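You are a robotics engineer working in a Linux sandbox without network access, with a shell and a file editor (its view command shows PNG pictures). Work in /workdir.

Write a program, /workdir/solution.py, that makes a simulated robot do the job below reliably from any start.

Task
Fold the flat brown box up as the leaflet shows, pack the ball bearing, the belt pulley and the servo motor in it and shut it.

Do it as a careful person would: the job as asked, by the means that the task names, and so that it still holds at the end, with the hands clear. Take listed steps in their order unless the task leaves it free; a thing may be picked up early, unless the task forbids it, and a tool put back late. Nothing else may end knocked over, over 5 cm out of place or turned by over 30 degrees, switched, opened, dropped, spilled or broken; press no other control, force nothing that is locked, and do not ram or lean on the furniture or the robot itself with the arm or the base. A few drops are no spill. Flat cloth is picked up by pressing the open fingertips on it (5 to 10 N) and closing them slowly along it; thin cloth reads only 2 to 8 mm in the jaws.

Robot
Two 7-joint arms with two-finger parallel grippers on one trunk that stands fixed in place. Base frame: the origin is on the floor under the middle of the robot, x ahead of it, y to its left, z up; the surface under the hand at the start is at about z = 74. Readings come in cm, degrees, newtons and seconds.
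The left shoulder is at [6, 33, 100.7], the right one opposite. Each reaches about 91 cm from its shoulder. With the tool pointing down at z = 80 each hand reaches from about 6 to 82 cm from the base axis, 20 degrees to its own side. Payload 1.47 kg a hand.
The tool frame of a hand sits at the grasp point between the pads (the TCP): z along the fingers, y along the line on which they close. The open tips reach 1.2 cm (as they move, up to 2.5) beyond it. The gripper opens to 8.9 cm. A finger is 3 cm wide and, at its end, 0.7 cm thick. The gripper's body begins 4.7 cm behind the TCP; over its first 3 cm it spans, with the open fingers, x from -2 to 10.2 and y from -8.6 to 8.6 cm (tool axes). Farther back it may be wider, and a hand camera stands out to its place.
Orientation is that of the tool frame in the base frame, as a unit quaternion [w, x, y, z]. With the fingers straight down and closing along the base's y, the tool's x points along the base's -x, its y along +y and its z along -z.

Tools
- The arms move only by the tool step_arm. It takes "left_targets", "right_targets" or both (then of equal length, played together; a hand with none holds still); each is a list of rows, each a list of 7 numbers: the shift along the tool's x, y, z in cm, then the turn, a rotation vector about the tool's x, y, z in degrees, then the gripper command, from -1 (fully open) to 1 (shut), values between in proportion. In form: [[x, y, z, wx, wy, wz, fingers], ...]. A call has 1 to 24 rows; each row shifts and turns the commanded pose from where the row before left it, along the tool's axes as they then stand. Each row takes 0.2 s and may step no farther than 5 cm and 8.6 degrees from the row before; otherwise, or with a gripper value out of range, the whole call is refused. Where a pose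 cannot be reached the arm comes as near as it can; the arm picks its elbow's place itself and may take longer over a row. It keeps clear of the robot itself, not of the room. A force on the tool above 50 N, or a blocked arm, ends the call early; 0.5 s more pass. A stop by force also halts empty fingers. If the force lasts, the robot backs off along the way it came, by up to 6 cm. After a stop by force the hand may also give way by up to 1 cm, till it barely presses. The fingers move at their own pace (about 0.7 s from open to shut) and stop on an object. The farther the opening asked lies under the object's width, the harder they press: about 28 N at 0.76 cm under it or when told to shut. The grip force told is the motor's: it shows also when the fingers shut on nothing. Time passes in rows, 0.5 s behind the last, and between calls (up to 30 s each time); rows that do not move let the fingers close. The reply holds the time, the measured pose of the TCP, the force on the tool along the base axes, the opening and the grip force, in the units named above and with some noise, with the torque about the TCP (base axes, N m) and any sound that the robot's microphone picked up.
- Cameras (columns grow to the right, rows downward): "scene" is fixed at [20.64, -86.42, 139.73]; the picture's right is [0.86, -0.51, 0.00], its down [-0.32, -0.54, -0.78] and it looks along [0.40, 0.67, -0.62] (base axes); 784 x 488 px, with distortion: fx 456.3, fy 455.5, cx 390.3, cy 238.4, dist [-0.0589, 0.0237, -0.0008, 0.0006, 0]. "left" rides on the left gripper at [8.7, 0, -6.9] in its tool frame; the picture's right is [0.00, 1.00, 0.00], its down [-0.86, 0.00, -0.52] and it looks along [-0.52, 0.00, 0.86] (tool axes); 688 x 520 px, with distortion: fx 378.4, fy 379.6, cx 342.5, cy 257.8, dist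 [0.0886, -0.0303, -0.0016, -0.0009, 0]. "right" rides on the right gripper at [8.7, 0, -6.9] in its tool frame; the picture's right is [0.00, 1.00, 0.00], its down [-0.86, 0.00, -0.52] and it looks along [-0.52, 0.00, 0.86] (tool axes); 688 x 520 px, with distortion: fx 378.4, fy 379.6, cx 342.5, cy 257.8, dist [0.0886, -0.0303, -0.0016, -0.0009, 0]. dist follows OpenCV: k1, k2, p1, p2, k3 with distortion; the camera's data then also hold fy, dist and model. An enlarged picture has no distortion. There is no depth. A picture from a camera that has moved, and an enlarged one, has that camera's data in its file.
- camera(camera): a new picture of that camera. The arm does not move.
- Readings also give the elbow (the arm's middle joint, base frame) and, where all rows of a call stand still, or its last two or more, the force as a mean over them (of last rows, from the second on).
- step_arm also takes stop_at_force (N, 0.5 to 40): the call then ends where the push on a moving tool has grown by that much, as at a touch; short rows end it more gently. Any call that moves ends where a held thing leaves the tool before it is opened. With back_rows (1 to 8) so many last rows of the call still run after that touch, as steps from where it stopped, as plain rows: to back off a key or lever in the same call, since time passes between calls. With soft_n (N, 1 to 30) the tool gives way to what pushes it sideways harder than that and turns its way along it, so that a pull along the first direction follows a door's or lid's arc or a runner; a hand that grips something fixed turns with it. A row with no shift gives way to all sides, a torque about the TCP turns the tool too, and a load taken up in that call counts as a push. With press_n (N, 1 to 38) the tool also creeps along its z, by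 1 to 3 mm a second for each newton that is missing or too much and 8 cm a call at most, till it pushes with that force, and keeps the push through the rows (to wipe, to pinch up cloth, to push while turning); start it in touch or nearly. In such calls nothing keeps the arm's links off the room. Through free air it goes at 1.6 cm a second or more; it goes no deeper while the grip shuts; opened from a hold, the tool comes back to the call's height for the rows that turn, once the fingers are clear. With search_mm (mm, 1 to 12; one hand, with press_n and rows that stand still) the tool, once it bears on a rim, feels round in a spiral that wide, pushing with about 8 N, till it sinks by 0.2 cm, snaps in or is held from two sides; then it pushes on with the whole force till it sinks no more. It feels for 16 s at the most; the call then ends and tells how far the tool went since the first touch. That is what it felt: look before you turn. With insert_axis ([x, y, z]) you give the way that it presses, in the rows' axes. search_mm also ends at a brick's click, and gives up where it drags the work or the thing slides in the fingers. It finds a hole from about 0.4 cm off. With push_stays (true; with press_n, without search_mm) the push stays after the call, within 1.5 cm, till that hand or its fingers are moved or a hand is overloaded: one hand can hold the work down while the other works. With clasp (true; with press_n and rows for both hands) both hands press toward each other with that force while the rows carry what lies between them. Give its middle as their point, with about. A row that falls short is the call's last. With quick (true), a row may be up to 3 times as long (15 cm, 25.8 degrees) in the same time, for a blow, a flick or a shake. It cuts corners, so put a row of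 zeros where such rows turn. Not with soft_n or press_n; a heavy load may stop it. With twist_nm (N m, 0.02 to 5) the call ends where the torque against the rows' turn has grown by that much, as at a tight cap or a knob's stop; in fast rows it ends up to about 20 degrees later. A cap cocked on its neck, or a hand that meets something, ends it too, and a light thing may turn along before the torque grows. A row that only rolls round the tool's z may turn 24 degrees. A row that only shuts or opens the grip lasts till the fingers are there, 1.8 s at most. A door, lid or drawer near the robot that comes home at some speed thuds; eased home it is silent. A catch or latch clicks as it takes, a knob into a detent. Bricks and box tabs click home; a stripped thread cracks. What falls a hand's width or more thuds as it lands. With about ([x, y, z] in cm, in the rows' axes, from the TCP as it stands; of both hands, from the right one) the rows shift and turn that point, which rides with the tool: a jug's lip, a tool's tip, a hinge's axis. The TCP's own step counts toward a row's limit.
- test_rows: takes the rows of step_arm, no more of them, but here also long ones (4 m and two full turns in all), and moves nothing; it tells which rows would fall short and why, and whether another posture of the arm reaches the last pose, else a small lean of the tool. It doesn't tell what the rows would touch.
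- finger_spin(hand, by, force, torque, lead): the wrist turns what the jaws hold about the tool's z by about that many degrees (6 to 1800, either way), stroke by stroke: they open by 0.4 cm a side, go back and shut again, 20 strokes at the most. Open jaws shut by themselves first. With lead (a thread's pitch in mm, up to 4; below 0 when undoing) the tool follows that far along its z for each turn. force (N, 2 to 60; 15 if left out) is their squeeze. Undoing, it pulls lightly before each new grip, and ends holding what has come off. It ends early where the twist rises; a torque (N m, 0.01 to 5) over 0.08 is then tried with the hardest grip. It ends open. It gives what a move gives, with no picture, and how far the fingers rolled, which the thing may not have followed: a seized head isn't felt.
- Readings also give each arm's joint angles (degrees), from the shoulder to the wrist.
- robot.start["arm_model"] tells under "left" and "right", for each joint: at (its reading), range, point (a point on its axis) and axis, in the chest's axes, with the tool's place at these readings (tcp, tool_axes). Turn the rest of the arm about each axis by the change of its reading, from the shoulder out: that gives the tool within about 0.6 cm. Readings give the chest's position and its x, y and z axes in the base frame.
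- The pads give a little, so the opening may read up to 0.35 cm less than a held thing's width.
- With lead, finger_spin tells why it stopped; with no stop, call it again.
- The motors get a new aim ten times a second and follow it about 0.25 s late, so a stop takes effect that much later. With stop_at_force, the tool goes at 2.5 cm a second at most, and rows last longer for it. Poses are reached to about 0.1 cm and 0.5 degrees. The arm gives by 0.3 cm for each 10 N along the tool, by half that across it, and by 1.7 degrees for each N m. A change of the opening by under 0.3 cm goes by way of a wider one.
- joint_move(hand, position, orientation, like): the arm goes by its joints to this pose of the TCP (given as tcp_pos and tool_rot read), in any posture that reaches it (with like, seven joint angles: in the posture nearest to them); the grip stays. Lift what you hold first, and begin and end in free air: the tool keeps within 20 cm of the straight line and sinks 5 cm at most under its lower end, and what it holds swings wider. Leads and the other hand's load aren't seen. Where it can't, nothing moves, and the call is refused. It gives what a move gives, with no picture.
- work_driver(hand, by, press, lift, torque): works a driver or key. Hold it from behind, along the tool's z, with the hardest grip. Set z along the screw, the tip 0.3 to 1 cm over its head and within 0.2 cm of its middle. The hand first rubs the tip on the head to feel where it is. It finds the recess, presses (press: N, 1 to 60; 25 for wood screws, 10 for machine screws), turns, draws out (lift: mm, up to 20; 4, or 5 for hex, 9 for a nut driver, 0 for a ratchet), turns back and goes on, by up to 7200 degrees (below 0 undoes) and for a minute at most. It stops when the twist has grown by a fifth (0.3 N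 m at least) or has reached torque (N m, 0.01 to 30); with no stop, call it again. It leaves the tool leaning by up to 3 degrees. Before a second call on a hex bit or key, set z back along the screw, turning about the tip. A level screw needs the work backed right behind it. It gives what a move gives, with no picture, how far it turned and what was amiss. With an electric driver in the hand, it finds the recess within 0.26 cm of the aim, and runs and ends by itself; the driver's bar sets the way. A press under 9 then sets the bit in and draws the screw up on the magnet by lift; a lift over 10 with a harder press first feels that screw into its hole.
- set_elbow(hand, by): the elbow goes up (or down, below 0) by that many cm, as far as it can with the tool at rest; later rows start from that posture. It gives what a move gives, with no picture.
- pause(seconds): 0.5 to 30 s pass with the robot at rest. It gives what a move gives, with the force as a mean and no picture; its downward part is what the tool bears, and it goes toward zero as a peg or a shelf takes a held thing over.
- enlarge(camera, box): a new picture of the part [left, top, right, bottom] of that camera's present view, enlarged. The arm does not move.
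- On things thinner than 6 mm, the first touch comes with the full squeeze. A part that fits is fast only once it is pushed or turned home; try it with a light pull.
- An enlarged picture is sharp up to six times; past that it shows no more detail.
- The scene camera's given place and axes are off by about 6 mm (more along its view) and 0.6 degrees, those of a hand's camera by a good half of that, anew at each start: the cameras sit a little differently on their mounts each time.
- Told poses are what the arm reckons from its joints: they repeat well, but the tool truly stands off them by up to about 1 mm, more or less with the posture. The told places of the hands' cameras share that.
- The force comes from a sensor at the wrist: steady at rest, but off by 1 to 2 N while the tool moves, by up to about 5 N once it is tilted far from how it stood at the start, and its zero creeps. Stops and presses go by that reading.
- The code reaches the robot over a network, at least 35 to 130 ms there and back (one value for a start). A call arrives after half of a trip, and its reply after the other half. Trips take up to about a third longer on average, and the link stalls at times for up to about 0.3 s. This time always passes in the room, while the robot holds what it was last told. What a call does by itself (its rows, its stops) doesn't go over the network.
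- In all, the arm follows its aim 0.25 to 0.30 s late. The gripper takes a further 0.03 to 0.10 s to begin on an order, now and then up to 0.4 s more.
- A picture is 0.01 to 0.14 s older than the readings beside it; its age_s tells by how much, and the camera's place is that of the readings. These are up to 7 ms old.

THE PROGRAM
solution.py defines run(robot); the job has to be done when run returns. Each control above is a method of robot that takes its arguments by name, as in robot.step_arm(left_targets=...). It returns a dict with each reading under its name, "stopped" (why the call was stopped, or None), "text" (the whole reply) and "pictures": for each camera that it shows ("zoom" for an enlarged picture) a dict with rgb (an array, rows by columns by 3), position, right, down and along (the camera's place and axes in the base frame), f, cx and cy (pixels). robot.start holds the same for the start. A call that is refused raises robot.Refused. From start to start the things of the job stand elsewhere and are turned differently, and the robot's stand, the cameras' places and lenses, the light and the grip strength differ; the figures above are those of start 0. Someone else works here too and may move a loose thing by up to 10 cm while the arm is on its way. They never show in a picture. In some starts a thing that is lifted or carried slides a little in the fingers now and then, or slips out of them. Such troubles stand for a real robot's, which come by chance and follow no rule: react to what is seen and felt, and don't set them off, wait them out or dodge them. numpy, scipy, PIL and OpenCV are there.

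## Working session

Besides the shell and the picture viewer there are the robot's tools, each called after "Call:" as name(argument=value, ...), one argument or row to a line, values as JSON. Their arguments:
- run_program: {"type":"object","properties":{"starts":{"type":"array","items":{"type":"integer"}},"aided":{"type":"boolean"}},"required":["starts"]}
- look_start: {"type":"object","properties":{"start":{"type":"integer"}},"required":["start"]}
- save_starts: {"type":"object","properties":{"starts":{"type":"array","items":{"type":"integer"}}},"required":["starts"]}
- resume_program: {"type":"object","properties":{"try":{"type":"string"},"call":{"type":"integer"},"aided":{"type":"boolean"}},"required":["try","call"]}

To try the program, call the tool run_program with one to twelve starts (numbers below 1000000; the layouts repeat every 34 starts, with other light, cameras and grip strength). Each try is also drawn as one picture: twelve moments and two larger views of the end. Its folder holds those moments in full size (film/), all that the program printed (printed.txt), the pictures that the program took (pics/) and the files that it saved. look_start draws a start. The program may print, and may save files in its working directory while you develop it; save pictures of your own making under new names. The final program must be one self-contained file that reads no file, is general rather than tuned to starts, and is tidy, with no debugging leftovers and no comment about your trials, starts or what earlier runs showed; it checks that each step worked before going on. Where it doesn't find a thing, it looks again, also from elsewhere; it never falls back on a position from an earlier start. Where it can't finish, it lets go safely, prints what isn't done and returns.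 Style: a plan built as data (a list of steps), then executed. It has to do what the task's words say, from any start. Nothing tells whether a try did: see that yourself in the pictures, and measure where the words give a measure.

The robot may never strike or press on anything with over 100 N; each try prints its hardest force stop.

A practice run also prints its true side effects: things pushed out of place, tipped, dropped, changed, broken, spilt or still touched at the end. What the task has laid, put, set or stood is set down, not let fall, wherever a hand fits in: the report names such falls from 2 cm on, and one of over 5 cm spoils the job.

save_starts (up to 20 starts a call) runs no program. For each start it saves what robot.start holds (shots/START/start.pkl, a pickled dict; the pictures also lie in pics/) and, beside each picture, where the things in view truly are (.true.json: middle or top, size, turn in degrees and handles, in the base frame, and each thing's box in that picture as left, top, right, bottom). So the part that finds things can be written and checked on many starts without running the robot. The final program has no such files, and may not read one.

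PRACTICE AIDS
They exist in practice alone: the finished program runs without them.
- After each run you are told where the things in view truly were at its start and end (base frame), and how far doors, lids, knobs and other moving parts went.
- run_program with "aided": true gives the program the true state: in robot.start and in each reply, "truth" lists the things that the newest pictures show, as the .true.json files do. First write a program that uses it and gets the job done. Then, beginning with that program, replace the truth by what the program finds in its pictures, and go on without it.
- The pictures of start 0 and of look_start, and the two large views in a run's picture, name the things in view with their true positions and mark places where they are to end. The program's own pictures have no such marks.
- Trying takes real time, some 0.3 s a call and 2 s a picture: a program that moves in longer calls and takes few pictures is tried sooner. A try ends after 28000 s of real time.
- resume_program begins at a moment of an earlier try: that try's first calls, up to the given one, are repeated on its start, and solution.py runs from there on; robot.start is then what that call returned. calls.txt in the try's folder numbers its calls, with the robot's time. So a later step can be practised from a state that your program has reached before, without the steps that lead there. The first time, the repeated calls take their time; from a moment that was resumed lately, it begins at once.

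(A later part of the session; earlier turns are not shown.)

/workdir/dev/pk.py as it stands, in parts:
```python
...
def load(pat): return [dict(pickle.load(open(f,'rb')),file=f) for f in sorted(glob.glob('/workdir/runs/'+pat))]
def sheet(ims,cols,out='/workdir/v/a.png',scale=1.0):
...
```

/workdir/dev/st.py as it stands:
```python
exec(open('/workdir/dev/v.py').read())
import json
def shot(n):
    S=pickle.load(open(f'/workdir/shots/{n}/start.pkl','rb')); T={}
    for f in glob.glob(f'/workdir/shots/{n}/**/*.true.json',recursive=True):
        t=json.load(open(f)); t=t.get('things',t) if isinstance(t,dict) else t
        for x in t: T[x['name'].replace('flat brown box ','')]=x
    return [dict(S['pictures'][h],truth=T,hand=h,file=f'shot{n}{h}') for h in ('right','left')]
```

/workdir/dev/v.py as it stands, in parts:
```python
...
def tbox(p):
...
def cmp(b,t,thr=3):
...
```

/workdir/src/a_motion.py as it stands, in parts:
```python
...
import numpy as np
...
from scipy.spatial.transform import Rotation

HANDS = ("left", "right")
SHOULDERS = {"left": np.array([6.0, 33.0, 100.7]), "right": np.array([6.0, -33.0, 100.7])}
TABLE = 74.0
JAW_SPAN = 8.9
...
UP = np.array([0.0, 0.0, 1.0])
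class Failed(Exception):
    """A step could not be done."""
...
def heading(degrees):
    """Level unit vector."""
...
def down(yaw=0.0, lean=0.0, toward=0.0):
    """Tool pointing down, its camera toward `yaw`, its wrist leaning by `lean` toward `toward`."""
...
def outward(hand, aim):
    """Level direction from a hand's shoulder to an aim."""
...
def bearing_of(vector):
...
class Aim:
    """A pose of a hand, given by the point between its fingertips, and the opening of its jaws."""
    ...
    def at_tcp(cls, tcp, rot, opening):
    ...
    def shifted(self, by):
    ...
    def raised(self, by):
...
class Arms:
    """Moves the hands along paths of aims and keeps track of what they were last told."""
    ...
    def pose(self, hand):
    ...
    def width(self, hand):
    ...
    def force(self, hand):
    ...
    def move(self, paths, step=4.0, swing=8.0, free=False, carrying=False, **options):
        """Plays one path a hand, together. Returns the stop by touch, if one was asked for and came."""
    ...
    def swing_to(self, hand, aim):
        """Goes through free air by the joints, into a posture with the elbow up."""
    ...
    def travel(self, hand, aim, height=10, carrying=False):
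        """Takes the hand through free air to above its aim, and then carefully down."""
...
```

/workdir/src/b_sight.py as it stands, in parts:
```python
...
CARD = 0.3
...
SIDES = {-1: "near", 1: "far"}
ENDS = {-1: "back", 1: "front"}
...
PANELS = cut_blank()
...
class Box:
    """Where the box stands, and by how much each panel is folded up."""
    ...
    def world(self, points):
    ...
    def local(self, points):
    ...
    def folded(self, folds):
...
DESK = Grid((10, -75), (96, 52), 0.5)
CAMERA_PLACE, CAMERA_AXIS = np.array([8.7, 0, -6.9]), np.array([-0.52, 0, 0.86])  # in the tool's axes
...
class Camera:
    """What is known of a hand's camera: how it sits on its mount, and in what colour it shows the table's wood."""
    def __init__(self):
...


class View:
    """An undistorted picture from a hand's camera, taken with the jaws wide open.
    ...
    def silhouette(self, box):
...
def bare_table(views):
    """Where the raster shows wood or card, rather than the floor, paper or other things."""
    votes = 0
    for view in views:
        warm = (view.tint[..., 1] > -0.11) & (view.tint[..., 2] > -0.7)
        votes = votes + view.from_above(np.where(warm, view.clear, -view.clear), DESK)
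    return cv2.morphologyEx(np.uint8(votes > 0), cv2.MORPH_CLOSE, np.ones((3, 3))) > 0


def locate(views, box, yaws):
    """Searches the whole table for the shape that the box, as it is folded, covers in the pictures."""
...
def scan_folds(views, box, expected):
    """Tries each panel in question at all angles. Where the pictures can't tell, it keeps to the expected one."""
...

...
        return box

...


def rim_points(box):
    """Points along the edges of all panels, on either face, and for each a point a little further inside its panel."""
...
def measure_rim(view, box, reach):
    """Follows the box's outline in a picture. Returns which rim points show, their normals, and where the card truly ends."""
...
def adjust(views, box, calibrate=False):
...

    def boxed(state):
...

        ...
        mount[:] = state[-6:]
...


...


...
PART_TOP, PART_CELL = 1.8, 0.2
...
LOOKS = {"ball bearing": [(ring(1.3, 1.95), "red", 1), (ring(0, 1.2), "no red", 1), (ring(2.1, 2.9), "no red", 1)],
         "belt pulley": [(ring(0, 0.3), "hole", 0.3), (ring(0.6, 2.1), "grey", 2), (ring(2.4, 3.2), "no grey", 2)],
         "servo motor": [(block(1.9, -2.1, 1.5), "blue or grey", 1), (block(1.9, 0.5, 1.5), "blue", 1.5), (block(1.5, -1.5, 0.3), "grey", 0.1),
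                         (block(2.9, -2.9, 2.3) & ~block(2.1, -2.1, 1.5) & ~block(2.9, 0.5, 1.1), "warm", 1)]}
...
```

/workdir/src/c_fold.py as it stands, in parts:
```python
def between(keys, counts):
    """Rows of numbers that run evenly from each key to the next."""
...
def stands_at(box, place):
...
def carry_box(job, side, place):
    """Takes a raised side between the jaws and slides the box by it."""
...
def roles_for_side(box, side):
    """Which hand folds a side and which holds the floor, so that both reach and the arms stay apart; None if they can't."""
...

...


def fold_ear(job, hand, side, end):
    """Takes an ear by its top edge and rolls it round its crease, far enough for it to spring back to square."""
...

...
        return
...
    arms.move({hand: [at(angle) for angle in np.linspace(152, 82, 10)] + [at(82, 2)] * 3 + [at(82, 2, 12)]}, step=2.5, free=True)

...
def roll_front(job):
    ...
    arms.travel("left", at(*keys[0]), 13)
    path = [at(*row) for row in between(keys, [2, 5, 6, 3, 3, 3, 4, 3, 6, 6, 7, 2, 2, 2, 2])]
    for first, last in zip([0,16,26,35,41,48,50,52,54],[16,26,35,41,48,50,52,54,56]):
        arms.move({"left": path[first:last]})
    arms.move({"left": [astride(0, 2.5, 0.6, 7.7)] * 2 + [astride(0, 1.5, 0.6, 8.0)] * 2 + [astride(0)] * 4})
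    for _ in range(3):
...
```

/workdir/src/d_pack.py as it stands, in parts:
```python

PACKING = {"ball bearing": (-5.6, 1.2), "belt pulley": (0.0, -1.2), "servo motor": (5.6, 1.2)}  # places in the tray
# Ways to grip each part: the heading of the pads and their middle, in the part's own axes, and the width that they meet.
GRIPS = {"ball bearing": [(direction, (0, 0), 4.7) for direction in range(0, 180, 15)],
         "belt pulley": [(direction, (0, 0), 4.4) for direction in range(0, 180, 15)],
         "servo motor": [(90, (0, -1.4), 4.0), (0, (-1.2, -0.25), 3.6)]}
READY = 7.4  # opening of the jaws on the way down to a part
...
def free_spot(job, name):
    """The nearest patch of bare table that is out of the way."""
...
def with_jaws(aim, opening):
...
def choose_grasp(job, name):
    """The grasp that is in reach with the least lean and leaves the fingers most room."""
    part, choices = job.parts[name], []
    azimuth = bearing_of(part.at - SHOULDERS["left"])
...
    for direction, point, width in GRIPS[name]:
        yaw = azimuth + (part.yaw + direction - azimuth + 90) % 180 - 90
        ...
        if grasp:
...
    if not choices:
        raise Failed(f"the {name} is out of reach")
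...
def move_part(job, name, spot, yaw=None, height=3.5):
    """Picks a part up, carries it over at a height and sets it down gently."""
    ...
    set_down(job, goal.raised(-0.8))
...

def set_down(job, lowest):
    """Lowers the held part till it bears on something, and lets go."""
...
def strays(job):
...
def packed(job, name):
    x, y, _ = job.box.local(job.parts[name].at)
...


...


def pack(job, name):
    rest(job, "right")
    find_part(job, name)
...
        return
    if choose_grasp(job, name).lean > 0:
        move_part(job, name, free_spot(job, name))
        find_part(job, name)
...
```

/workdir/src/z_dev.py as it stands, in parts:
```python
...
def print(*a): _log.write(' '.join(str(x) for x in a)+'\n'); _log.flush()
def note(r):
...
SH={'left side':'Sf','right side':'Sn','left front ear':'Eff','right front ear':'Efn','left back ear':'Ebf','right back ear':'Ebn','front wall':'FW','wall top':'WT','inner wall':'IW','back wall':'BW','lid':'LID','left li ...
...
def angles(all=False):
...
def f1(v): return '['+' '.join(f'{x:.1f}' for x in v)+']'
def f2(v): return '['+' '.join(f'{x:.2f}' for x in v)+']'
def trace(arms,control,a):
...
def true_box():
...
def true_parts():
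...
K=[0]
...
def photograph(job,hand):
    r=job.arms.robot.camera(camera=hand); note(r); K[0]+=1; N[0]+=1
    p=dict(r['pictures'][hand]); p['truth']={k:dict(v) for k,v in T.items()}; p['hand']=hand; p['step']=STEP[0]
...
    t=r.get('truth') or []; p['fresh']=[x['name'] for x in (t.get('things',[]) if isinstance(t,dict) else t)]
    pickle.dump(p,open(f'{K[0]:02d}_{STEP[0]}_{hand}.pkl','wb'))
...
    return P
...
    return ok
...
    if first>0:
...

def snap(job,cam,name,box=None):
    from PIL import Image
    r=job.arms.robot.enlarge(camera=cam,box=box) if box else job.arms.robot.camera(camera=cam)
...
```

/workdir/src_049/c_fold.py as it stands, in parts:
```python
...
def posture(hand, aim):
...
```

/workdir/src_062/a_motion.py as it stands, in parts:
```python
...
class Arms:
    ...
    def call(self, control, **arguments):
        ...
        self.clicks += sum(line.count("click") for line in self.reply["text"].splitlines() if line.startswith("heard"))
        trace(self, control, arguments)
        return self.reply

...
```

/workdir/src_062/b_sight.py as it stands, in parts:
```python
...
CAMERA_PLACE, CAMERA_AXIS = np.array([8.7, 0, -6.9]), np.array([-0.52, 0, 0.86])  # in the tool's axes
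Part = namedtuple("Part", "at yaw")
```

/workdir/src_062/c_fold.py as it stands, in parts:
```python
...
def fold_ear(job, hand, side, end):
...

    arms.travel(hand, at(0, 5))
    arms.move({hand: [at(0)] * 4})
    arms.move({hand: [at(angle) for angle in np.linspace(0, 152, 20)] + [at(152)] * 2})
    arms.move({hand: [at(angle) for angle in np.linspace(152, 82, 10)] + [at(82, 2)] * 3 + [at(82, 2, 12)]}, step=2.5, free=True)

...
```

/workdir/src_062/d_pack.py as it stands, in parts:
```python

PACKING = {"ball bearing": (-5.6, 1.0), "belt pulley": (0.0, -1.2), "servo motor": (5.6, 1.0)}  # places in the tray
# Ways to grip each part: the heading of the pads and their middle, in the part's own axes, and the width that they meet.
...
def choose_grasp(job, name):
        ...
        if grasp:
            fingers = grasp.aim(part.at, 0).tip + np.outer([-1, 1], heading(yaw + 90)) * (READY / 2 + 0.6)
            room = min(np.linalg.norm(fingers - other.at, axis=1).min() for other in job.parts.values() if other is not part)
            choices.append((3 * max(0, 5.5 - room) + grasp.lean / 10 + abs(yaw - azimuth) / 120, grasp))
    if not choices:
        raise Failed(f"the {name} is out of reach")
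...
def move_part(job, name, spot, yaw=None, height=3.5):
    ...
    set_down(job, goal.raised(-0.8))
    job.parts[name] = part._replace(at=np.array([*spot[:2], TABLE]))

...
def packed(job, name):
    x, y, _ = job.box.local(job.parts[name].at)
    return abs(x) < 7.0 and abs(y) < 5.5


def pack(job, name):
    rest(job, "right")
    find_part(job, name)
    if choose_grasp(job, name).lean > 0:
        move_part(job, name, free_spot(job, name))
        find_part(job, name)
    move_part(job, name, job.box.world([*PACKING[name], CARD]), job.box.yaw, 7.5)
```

```bash
cd /workdir; python - <<'E'
import re
def sub(f,a,b,n=1):
    s=open(f).read(); assert a in s,(f,a); open(f,'w').write(s.replace(a,b) if n==0 else s.replace(a,b,n))
sub('src/a_motion.py','        trace(self, control, arguments)\n','')
sub('src/b_sight.py','''    def merit(name, angle):
        tried = box.folded({name: angle})
        return sum(cv2.sumElems(view.card * view.silhouette(tried))[0] for view in views) - 1.5 * abs(angle - expected[name])

    for name in 2 * [name for name in PANELS if name in expected]:
        box = box.folded({name: max([box.folds[name], *range(0, 112, 5)], key=partial(merit, name))})
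    return box
''','''    def merit(box):
        covered = sum(cv2.mean(view.card, mask)[0] * cv2.countNonZero(mask) for view in views for mask in [view.silhouette(box)])
        return covered - 3 * sum(abs(box.folds[name] - angle) for name, angle in expected.items())

    def scanned(box, names):
        for name in names:
            box = max((box.folded({name: angle}) for angle in (box.folds[name], *range(-12, 115, 6))), key=merit)
        return box

    names = [name for name in PANELS if name in expected]
    return scanned(max(scanned(box.folded(expected), names), scanned(box, names[::-1]), key=merit), names)
''')
sub('src/b_sight.py','''    return boxed(state), rims, miss
''','''    return boxed(state), np.mean([rim.share for rim in rims]) * (len(miss) > 30)


def find_box(views, box, expected, spread):
    """Fits the box to the pictures, within `spread` degrees of its last heading. Also tells what share of its outline agrees."""
    placed = locate(views, box.folded(expected), box.yaw + np.arange(-spread, spread + 1, 2.0))
    standing = {name: angle for name, angle in box.folds.items() if abs(angle) > 4}
    return adjust(views, scan_folds(views, placed.folded(box.folds), {**standing, **expected}))
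''')
sub('src/b_sight.py','Part = namedtuple("Part", "at yaw")','Part = namedtuple("Part", "at yaw seen", defaults=[True])')

sub('src/c_fold.py','''    path = [at(*row) for row in between(keys, [2, 5, 6, 3, 3, 3, 4, 3, 6, 6, 7, 2, 2, 2, 2])]
    for first, last in zip([0,16,26,35,41,48,50,52,54],[16,26,35,41,48,50,52,54,56]):
        arms.move({"left": path[first:last]})
''','''    path = [at(*row) for row in between(keys, [2, 5, 6, 3, 3, 3, 4, 3, 6, 6, 7, 2, 2, 2, 2])]
    for first, last in zip([0,16,26,35,41,48,50,52,54],[16,26,35,41,48,50,52,54,56]):
        arms.move({"left": path[first:last]})
''')
sub('src/c_fold.py','''    arms.travel(hand, at(0, 5))
    arms.move({hand: [at(0)] * 4})
    arms.move({hand: [at(angle) for angle in np.linspace(0, 152, 20)] + [at(152)] * 2})
''','''    first = max(0.0, box.folds[ear_name(side, end)])
    if first > 65:
        return
    arms.travel(hand, at(first, 5))
    arms.move({hand: [at(first)] * 4})
    if not 0.1 < arms.width(hand) < 0.8:
        raise Failed("the ear isn't between the jaws")
    arms.move({hand: [at(angle) for angle in np.linspace(first, 152, 20)] + [at(152)] * 2})
''')
sub('src/c_fold.py','''def fold_ear(job''','''def ear_name(side, end):
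    return f"{SIDES[side]} {ENDS[end]} ear"


def fold_ear(job''')
E
cat > src/e_plan.py <<'E'


class Job:
    """What the program knows of the work."""

    def __init__(self, robot):
        self.arms = Arms(robot)
        self.cameras = {hand: Camera() for hand in HANDS}
        self.box = self.place = self.bare = self.carried = None
        self.parts = {}

    @property
    def headroom(self):
        return 18 if self.box is None or self.box.folds["back wall"] > 8 else 13 if self.box.folds["front wall"] > 8 else 10


def overhead(point, height, yaw=0.0):
    """The hand, jaws open, with its camera looking down at a point of the table from a height."""
    rot = down(yaw, 20, yaw + 180)
    along = rot @ CAMERA_AXIS
    return Aim.at_tcp(np.array([*point[:2], TABLE]) + along * height / along[2] - rot @ CAMERA_PLACE, rot, JAW_SPAN)


def photograph(job, hand):
    return View(job.arms.robot.camera(camera=hand)["pictures"][hand], job.cameras[hand])


def hover(job, hand, aim):
    """Takes an empty hand to a pose well above the work, its arm in a fresh posture."""
    arms, here = job.arms, job.arms.here(hand)
    if np.linalg.norm(here.tip - aim.tip) > 0.5 or not np.allclose(here.rot, aim.rot, atol=0.02):
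        lifted = here.raised(max(0.0, TABLE + job.headroom + 5 - here.tip[2]))
        if lifted.tip[2] > here.tip[2] or here.opening != aim.opening:
            arms.move({hand: [lifted, with_jaws(lifted, aim.opening)]}, free=True)
        arms.swing_to(hand, aim)


def look(job, hand, point, height, yaw=0.0):
    hover(job, hand, overhead(point, height, yaw))
    return photograph(job, hand)


def rest(job, hand):
    hover(job, hand, Aim([44, 26 if hand == "left" else -46, TABLE + 24], down(), JAW_SPAN))


LOOKOUTS = [("right", (52, -28)), ("left", (52, 22)), ("left", (62, 2)), ("left", (42, 4)), ("left", (64, 26)), ("right", (62, -40))]
TRUSTED = 0.8  # share of the box's outline that has to agree with the pictures


def survey(job):
    """Looks over the table, from more places until the blank and all parts have shown, and chooses the work place."""
    views = []
    job.arms.move({hand: with_jaws(job.arms.here(hand), JAW_SPAN) for hand in HANDS})
    for hand, point in LOOKOUTS:
        job.arms.swing_to(hand, overhead(point, 48))
        views.append(photograph(job, hand))
        if len(views) >= 3:
            box, share = find_box(views, Box(*point, 0.0), {}, 180)
            job.parts = find_parts(views, (58, 6), 36)
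            if share > TRUSTED and len(job.parts) == len(LOOKS):
                job.box, job.bare = box, bare_table(views)
                edge = DESK.low[0] + DESK.cell * np.median(job.bare[:, job.bare.sum(0) > 40].argmax(0))
                job.place = Box(np.clip(edge + 7.5, 51.0, 54.5), -17.0, 0.0)
                return


def inspect(job, expected):
    """Looks at the box from above and from behind, and from further places while the pictures leave doubt."""
    rest(job, "left")
    views = []
    for offset, height in (((-10, 0), 40), ((-10, -22), 40), ((0, -10), 50), ((-14, -10), 50)):
        views.append(look(job, "right", np.clip(job.box.origin[:2] + offset, (38, -50), (60, 6)), height))
        if len(views) >= 2:
            box, share = find_box(views, job.box, expected, 44)
            if share > TRUSTED:
                job.box = box
                job.parts.update(find_parts(views, box.origin, 18))
                return
    raise Failed("the box can't be made out")


def find_part(job, name):
    """Looks at a part from straight above. If it isn't where it was, looks for it from higher up."""
    for point in [point for hand, point in LOOKOUTS if hand == "left"]:
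        for _ in range(3):
            at = job.parts[name].at
            job.arms.travel("left", overhead(at, 22, bearing_of(at - SHOULDERS["left"])), job.headroom)
            seen = find_parts([photograph(job, "left")], at, 16)
            job.parts.update(seen)
            if name not in seen:
                break
            if np.linalg.norm(seen[name].at - at) < 4:
                return
        job.parts.update(find_parts([look(job, "left", point, 48)], point, 36))
    raise Failed(f"the {name} isn't to be seen")


def calibrate(job):
    """Learns how each camera sits on its hand, from views of the box with the hand turned three ways."""
    for hand, idle, yaws in (("left", "right", (0, -80, 40)), ("right", "left", (0, 80, -70))):
        rest(job, idle)
        views = [look(job, hand, job.box.world([0, -3, 0]), 36, yaw) for yaw in yaws]
        job.box, share = adjust(views, job.box, calibrate=True)
        job.cameras[hand].calibrated = share > TRUSTED


def back_off(job):
    """Sets down or lets go what the hands hold, and lifts them clear."""
    arms = job.arms
    arms.told = {hand: arms.pose(hand) for hand in HANDS}
    if job.carried and arms.width("left") > 1.5:
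        here = arms.here("left")
        with suppress(Failed):
            set_down(job, here.raised(TABLE - here.tip[2]))
    job.carried = None
    for hand in sorted(HANDS, key=lambda hand: abs(arms.force(hand)[2])):
        aim = arms.here(hand)
        if arms.opening[hand] < arms.width(hand) - 0.15:
            aim = with_jaws(aim, min(JAW_SPAN, arms.width(hand) + 2.0))
        with suppress(Failed):
            arms.move({hand: [aim] * 3 + [aim.raised(max(0.0, TABLE + 14 - aim.tip[2]))]}, step=1.0, free=True)
    with suppress(Failed):
        arms.move({hand: arms.here(hand).shifted(-10 * outward(hand, arms.here(hand)) + 6 * UP) for hand in HANDS}, free=True)


# `expected` holds the angles at which panels should come to rest after the step.
Step = namedtuple("Step", "what act done expected", defaults=[{}])


def folding(what, act, wanted, also=()):
    """A step that is done when each wanted panel stands between its least and its greatest angle."""
    return Step(what, act, lambda job: all(least <= job.box.folds[name] <= most for name, (least, _, most) in wanted.items()),
                {**dict(also), **{name: usual for name, (_, usual, _) in wanted.items()}})


def lid_place(job):
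    return Box(*job.place.world([0, 11, 0])[:2], 0.0)


PLAN = [
    Step("find the blank and the parts", survey, lambda job: job.box is not None, None),
    Step("move the parts out of the way", make_room, lambda job: not strays(job)),
    Step("draw the blank within reach", drag_blank, lambda job: roles_for_side(job.box, -1) is not None),
    folding("fold up the near side", partial(fold_side, side=-1), {"near side": (58, 73, 100)}),
    Step("slide the blank to the work place", lambda job: carry_box(job, -1, job.place), lambda job: stands_at(job.box, job.place)),
    Step("calibrate the cameras", calibrate, lambda job: all(camera.calibrated for camera in job.cameras.values()), None),
    folding("fold up the far side", partial(fold_side, side=1), {"far side": (58, 73, 100)}),
    folding("turn the ears in", fold_ears, {ear_name(side, end): (65, 80, 115) for side in SIDES for end in ENDS}),
    folding("lift the front", lift_front, {"front wall": (32, 43, 100)}, {"wall top": 18, "inner wall": 6}),
    folding("roll the front wall over the ears and lock it", roll_front,
            {"front wall": (80, 90, 100), "wall top": (50, 81, 120), "inner wall": (60, 98, 120)},
            {"near side": 89, "far side": 89, "near front ear": 90, "far front ear": 90}),
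    Step("slide the tray to the left", lambda job: carry_box(job, 1, lid_place(job)), lambda job: stands_at(job.box, lid_place(job))),
    folding("raise the back wall and fold the lid's wings and flap", crease_lid,
            {"back wall": (10, 25, 100), "far wing": (75, 90, 115), "near wing": (75, 90, 115), "flap": (35, 54, 80)}, {"lid": 0}),
    *(Step(f"pack the {name}", partial(pack, name=name), partial(packed, name=name)) for name in PACKING),
    folding("shut the lid", shut_lid, {"back wall": (80, 90, 100), "lid": (82, 90, 100)},
            {"flap": 90, "near back ear": 90, "far back ear": 90}),
]
TRIES = 4


def carry_out(job, step):
    """Does a step, looks at what came of it, and tries again if need be. Returns whether it is done."""
    for _ in range(TRIES):
        if step.done(job):
            return True
        try:
            step.act(job)
        except (Failed, job.arms.robot.Refused) as trouble:
            print(f"Trouble in '{step.what}': {trouble}")
            back_off(job)
        if step.expected is not None:
            inspect(job, step.expected)
    return step.done(job)


def run(robot):
    job, steps = Job(robot), list(PLAN)
    try:
        while steps and carry_out(job, steps[0]):
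            steps.pop(0)
    except (Failed, robot.Refused) as trouble:
        print(f"Giving up: {trouble}")
        back_off(job)
    print("Not done: " + "; ".join(step.what for step in steps) if steps else "The box is folded, packed and shut.")
E
python - <<'E'
def sub(f,a,b,n=1):
    s=open(f).read(); assert a in s,(f,a); open(f,'w').write(s.replace(a,b) if n==0 else s.replace(a,b,n))
sub('/workdir/src/b_sight.py','self.mount, self.wood = np.zeros(6), None','self.mount, self.wood, self.calibrated = np.zeros(6), None, False')
f='/workdir/src/d_pack.py'
sub(f,'''    job.parts[name] = part._replace(at=np.array([*spot[:2], TABLE]))''','''    job.parts[name] = Part(np.array([*spot[:2], TABLE]), part.yaw, seen=False)''')
sub(f,'''    return abs(x) < 7.0 and abs(y) < 5.5


def pack(job, name):
    rest(job, "right")
    find_part(job, name)
    if choose_grasp(job, name).lean > 0:
        move_part(job, name, free_spot(job, name))
        find_part(job, name)
    move_part(job, name, job.box.world([*PACKING[name], CARD]), job.box.yaw, 7.5)
''','''    return job.parts[name].seen and abs(x) < 6.8 and -5.6 < y < 4.6


def tray_spot(job, name):
    """The part's own place in the tray, or the nearest one that leaves room for the fingers."""
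    spots = np.array([(x, y, CARD) for x in np.linspace(-5.6, 5.6, 15) for y in np.linspace(-2.4, 2.4, 5)])
    others = job.box.local([part.at for other, part in job.parts.items() if other != name])
    room = np.linalg.norm((spots[:, None] - others) * [1, 0.6, 0], axis=-1).min(1)
    return job.box.world(spots[np.argmax(np.minimum(room, 5.4) - 0.02 * np.linalg.norm(spots[:, :2] - PACKING[name], axis=1))])


def pack(job, name):
    rest(job, "right")
    find_part(job, name)
    if packed(job, name):
        return
    if choose_grasp(job, name).lean > 0:
        move_part(job, name, free_spot(job, name))
        find_part(job, name)
    move_part(job, name, tray_spot(job, name), job.box.yaw, 7.5)
''')
sub(f,'''PACKING = {"ball bearing": (-5.6, 1.0), "belt pulley": (0.0, -1.2), "servo motor": (5.6, 1.0)}''','''PACKING = {"ball bearing": (-5.6, 1.2), "belt pulley": (0.0, -1.2), "servo motor": (5.6, 1.2)}''')
sub(f,'''    azimuth = bearing_of(part.at - SHOULDERS["left"])
    for direction''','''    azimuth = bearing_of(part.at - SHOULDERS["left"])
    rim = rim_points(job.box)[0][0]
    walls = rim[rim[:, 2] > TABLE + 2] * [1, 1, 0] + TABLE * UP
    for direction''')
sub(f,'''            fingers = grasp.aim(part.at, 0).tip + np.outer([-1, 1], heading(yaw + 90)) * (READY / 2 + 0.6)
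            room = min(np.linalg.norm(fingers - other.at, axis=1).min() for other in job.parts.values() if other is not part)
            choices.append((3 * max(0, 5.5 - room) + grasp.lean / 10 + abs(yaw - azimuth) / 120, grasp))
''','''            fingers, knuckles = (grasp.aim(part.at, 0).tip + np.outer([-span, span], heading(yaw + 90)) for span in (READY / 2 + 0.6, 6.5))
            room = min(cdist(fingers, [other.at for other in job.parts.values() if other is not part]).min() - 2.5,
                       cdist([*fingers, *knuckles], walls).min(initial=np.inf))
            choices.append((3 * max(0, 3.0 - room) + grasp.lean / 10 + abs(yaw - azimuth) / 120, grasp))
''')
sub('/workdir/src/a_motion.py','from scipy.spatial.transform','from scipy.spatial.distance import cdist\nfrom scipy.spatial.transform')
s=open('/workdir/src/z_dev.py').read()
s=s[:s.index('K=[0]')]+'''K=[0]
_call=Arms.call
def _traced(self,control,**a):
    r=_call(self,control,**a); trace(self,control,a); return r
Arms.call=_traced
def photograph(job,hand):
    r=job.arms.robot.camera(camera=hand); note(r); K[0]+=1; N[0]+=1
    p=dict(r['pictures'][hand]); p['truth']={k:dict(v) for k,v in T.items()}; p['hand']=hand; p['step']=STEP[0]
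    p['mount']=job.cameras[hand].mount.copy()
    t=r.get('truth') or []; p['fresh']=[x['name'] for x in (t.get('things',[]) if isinstance(t,dict) else t)]
    pickle.dump(p,open(f'{K[0]:02d}_{STEP[0]}_{hand}.pkl','wb'))
    return View(r['pictures'][hand],job.cameras[hand])
def cmpbox(b):
    if not T: return f'{f1(b.origin[:2])} {b.yaw:.1f} '+' '.join(f'{SH[k]}={b.folds[n]:.0f}' for k,n in NAMES.items() if abs(b.folds[n])>3)
    t=true_box(); d=t.local(b.origin)
    return f'd[{d[0]:5.2f} {d[1]:5.2f}] {(b.yaw-t.yaw+180)%360-180:5.2f} '+' '.join(f'{SH[k]}={b.folds[n]:.0f}/{t.folds[n]:.0f}' for k,n in NAMES.items() if abs(b.folds[n]-t.folds[n])>5)
_adjust=adjust
def adjust(views,box,calibrate=False):
    b,share=_adjust(views,box,calibrate); print('see',len(views),f'{share:.2f}',cmpbox(b),f2(views[0].mount) if calibrate else ''); return b,share
_find_parts=find_parts
def find_parts(*a):
    P=_find_parts(*a)
    if P: print('parts',' '.join(n.split()[1]+(f1(p.at[:2]-T[n]['centre'][:2]) if n in T else f1(p.at[:2])) for n,p in P.items()))
    return P
_carry_out=carry_out
def carry_out(job,step):
    i=ALL.index(step); STEP[0]=f's{i}'; print('==',i,step.what,job.arms.reply['time'])
    ok=_carry_out(job,step)
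    if i==0 and ok: print('place',f1(job.place.origin),'box',f1(job.box.origin),round(job.box.yaw))
    return ok
STEP=['sv']; ALL=list(PLAN); _run=run; _Job=Job
def dev(robot,first=0,last=99,place=None,tries=4):
    global JOB,Job,TRIES
    note(robot.start); job=JOB=_Job(robot); Job=lambda robot: job; TRIES=tries
    if first>0:
        job.box=true_box(); job.parts=true_parts(); job.place=Box(*place,0.0); job.bare=np.ones(DESK.points.shape[:2],bool)
    PLAN[:]=ALL[first:last+1]; _run(robot)
    if T: print('END',angles(True),{n:f1(true_box().local(T[n]['centre'])) for n in GRIPS if n in T})

def snap(job,cam,name,box=None):
    from PIL import Image
    r=job.arms.robot.enlarge(camera=cam,box=box) if box else job.arms.robot.camera(camera=cam)
    note(r); Image.fromarray(r['pictures']['zoom' if box else cam]['rgb']).save(name+'.png')
'''
open('/workdir/src/z_dev.py','w').write(s)
E
cat > mk.sh <<'E'
#!/bin/bash
# mk.sh final | mk.sh "dev args" [extra.py]
cd /workdir; cat src/[a-y]*_*.py > solution.py
if [ "$1" != final ]; then cat src/z_dev.py >> solution.py; if [ -n "$2" ]; then cat $2 >> solution.py; fi; echo "def run(robot): dev(robot,$1)" >> solution.py; fi
python -c "import solution"; rm -f log.txt
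E
cat > dev/t1.py <<'E'
exec(open('/workdir/dev/st.py').read())
import time
for r in sys.argv[1:]:
    P=load(r+'/*.pkl'); M={h:Camera() for h in HANDS}
    sv=[View(p,M[p['hand']]) for p in P[:3]]; t0=time.time()
    b,share=find_box(sv,Box(62,2,0),{},180); t=tbox(P[2]); print(r,'survey',cmp(b,t),share,b.yaw,time.time()-t0)
    print(find_parts(sv,(58,6),36),time.time()-t0)
    bare=bare_table(sv); print(DESK.low[0] + DESK.cell * np.median(bare[:, bare.sum(0) > 40].argmax(0)))
    B.append(np.uint8(bare)[::-1,::-1]*255) if 'B' in dir() else (B:=[np.uint8(bare)[::-1,::-1]*255])
sheet(B,3,scale=1.5)
E
./mk.sh 0,99; python dev/t1.py 056_start20 053_start26 057_start12 057_start21 057_start3
```

```text
056_start20 survey d[ 0.04  0.40]  0.41  0.8448132051277839 11.40593099761169 0.7321462631225586
{'ball bearing': Part(at=array([45.4, 31.8, 74. ]), yaw=0, seen=True), 'belt pulley': Part(at=array([61.2, 26.2, 74. ]), yaw=0, seen=True), 'servo motor': Part(at=array([42.6, 22.2, 74. ]), yaw=235, seen=True)} 5.153149604797363
33.0
053_start26 survey d[ 0.39 -0.16] -0.05  0.48316095396446723 -25.04848000588654 0.7038321495056152
{'ball bearing': Part(at=array([50.6,  3.6, 74. ]), yaw=0, seen=True), 'belt pulley': Part(at=array([61.2,  9.6, 74. ]), yaw=0, seen=True), 'servo motor': Part(at=array([73.4, -0. , 74. ]), yaw=70, seen=True)} 5.071662664413452
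43.0
057_start12 survey d[-0.32  0.28]  0.43  0.904555429279365 30.428859841983655 0.6748747825622559
{'ball bearing': Part(at=array([52.2, 11.4, 74. ]), yaw=0, seen=True), 'belt pulley': Part(at=array([58.4, 18.6, 74. ]), yaw=0, seen=True), 'servo motor': Part(at=array([75.6, 24.2, 74. ]), yaw=60, seen=True)} 4.91749119758606
41.0
057_start21 survey d[-0.25  0.17]  0.66  0.9638816215388806 -17.340099841993442 0.6878283023834229
{'ball bearing': Part(at=array([61.8,  8.6, 74. ]), yaw=0, seen=True), 'belt pulley': Part(at=array([69.4, 11.6, 74. ]), yaw=0, seen=True), 'servo motor': Part(at=array([53.2, 11.4, 74. ]), yaw=60, seen=True)} 4.952465772628784
43.75
057_start3 survey d[ 0.08 -0.12]  0.38  0.8829314782239542 -39.61545803128477 0.7072083950042725
{'ball bearing': Part(at=array([71.6, 20.8, 74. ]), yaw=0, seen=True), 'belt pulley': Part(at=array([45.8, 30.2, 74. ]), yaw=0, seen=True), 'servo motor': Part(at=array([37.8, 26. , 74. ]), yaw=205, seen=True)} 4.931126832962036
32.0
```

View /workdir/v/a.png

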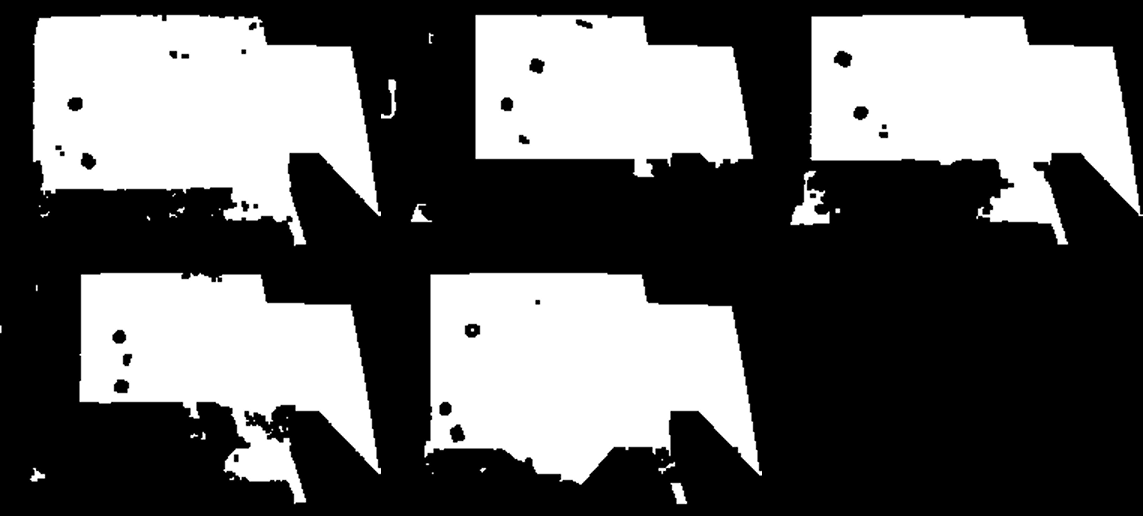

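```bash
cd /workdir; cat > dev/t6.py <<'E'
exec(open('/workdir/dev/st.py').read())
ims=[]
for r in sys.argv[1:]:
    P=load(r+'/*.pkl'); M={h:Camera() for h in HANDS}
    for p in P[:3:2]:
        v=View(p,M[p['hand']]); t=v.tint
        ims+=[p['rgb'],cv2.applyColorMap(np.uint8(np.clip((t[...,1]+0.2)/0.3,0,1)*255),cv2.COLORMAP_JET)[...,::-1],cv2.applyColorMap(np.uint8(np.clip((t[...,2]+1.2)/1.5,0,1)*255),cv2.COLORMAP_JET)[...,::-1]]
sheet(ims,6,scale=0.38)
E
python dev/t6.py 056_start20 053_start26 057_start12 057_start21 057_start3
```

```text
(no output)
```

View /workdir/v/a.png

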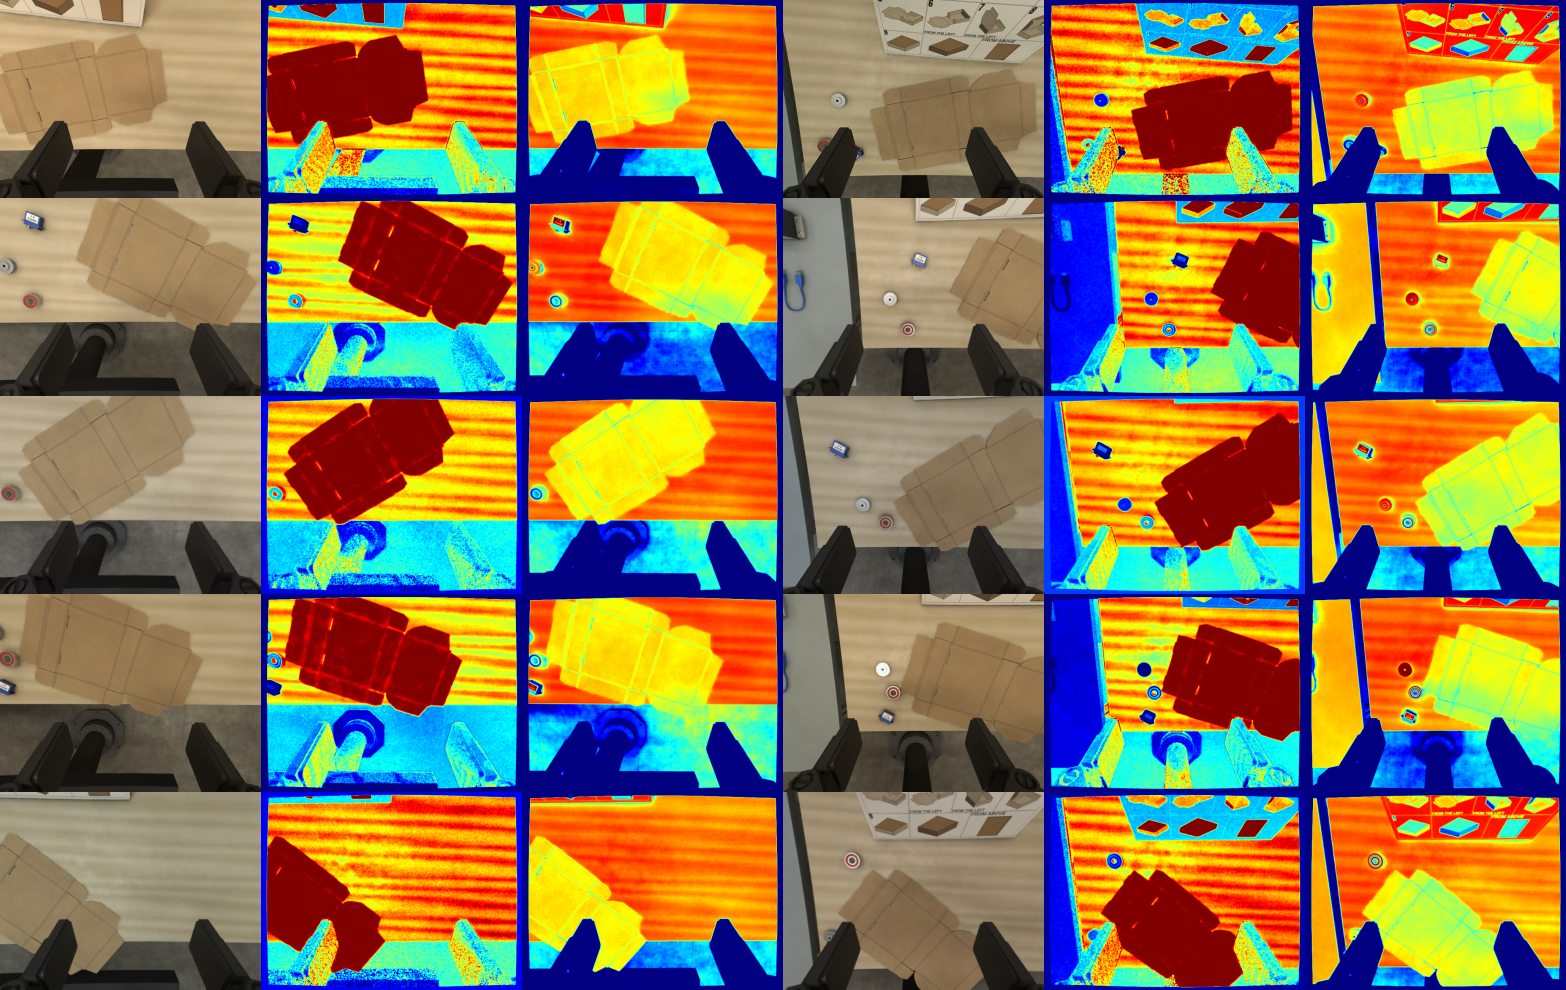

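```bash
cd /workdir; python - <<'E'
def sub(f,a,b,n=1):
    s=open(f).read(); assert a in s,(f,a); open(f,'w').write(s.replace(a,b) if n==0 else s.replace(a,b,n))
f='/workdir/src/b_sight.py'
sub(f,'''        warm = (view.tint[..., 1] > -0.11) & (view.tint[..., 2] > -0.7)
''','''        _, yellowness, lightness = cv2.split(cv2.blur(view.tint, (5, 5)))
        warm = (yellowness > -0.05) & (lightness > -0.55)
''')
sub(f,'np.mean([rim.share for rim in rims]) * (len(miss) > 30)','np.mean([measure_rim(view, boxed(state), 10).share for view in views]) * (len(miss) > 30)')
sub(f,'''    return cv2.morphologyEx(np.uint8(votes > 0), cv2.MORPH_CLOSE, np.ones((3, 3))) > 0''','''    _, labels, sizes, _ = cv2.connectedComponentsWithStats(np.uint8(votes > 0), connectivity=4)
    return labels == 1 + np.argmax(sizes[1:, cv2.CC_STAT_AREA])''')
E
./mk.sh 0,99; python dev/t1.py 056_start20 053_start26 057_start12 057_start21 057_start3 | grep -v Part
```

```text
056_start20 survey d[ 0.04  0.40]  0.41  0.9776449089042432 11.40593099761169 0.75569748878479
33.0
053_start26 survey d[ 0.39 -0.16] -0.05  0.7990758586607364 -25.04848000588654 0.7279932498931885
43.0
057_start12 survey d[-0.32  0.28]  0.43  0.9623528545811585 30.428859841983655 0.6505811214447021
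42.5
057_start21 survey d[-0.25  0.17]  0.66  0.9709476683160894 -17.340099841993442 0.6756482124328613
48.0
057_start3 survey d[ 0.08 -0.12]  0.38  0.9738426966292134 -39.61545803128477 0.6848428249359131
32.5
```

View /workdir/v/a.png

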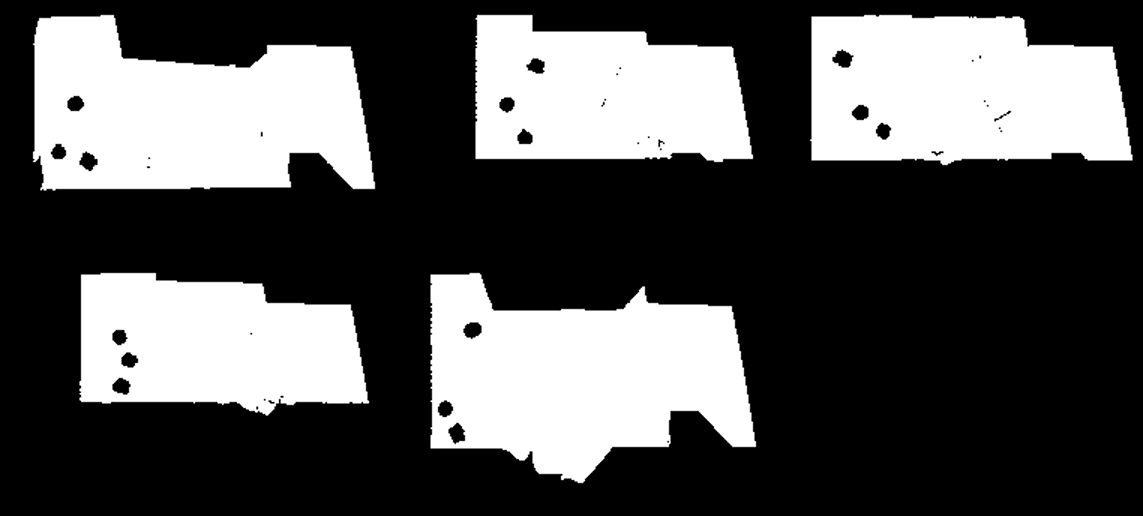

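```bash
cd /workdir; sed -i 's/^TRUSTED = 0.8 /TRUSTED = 0.7 /' src/e_plan.py; ./mk.sh 0,99,None,2; cat > sm <<'E'
#!/bin/bash
# sm RUN : one-paragraph summary of each start of a run
for d in /workdir/runs/$1*/; do echo "--- $(basename $d)"; awk '/^== /{printf "\n[%s] ",$2; next} /^see|^parts|^place/{printf "%s; ",$0; next} /^ *[0-9]+ /{if ($0~/out of reach|STOP/ && $0!~/w8.*left the tool/) printf "\n   %s\n",substr($0,1,230); next} /^left|^right|^chest|^time|^$/{next} {printf "\n%s\n",substr($0,1,260)}' $d/log.txt | sed 's/  */ /g' | grep -v '^ *$'; done
E
```

```text
(no output)
```

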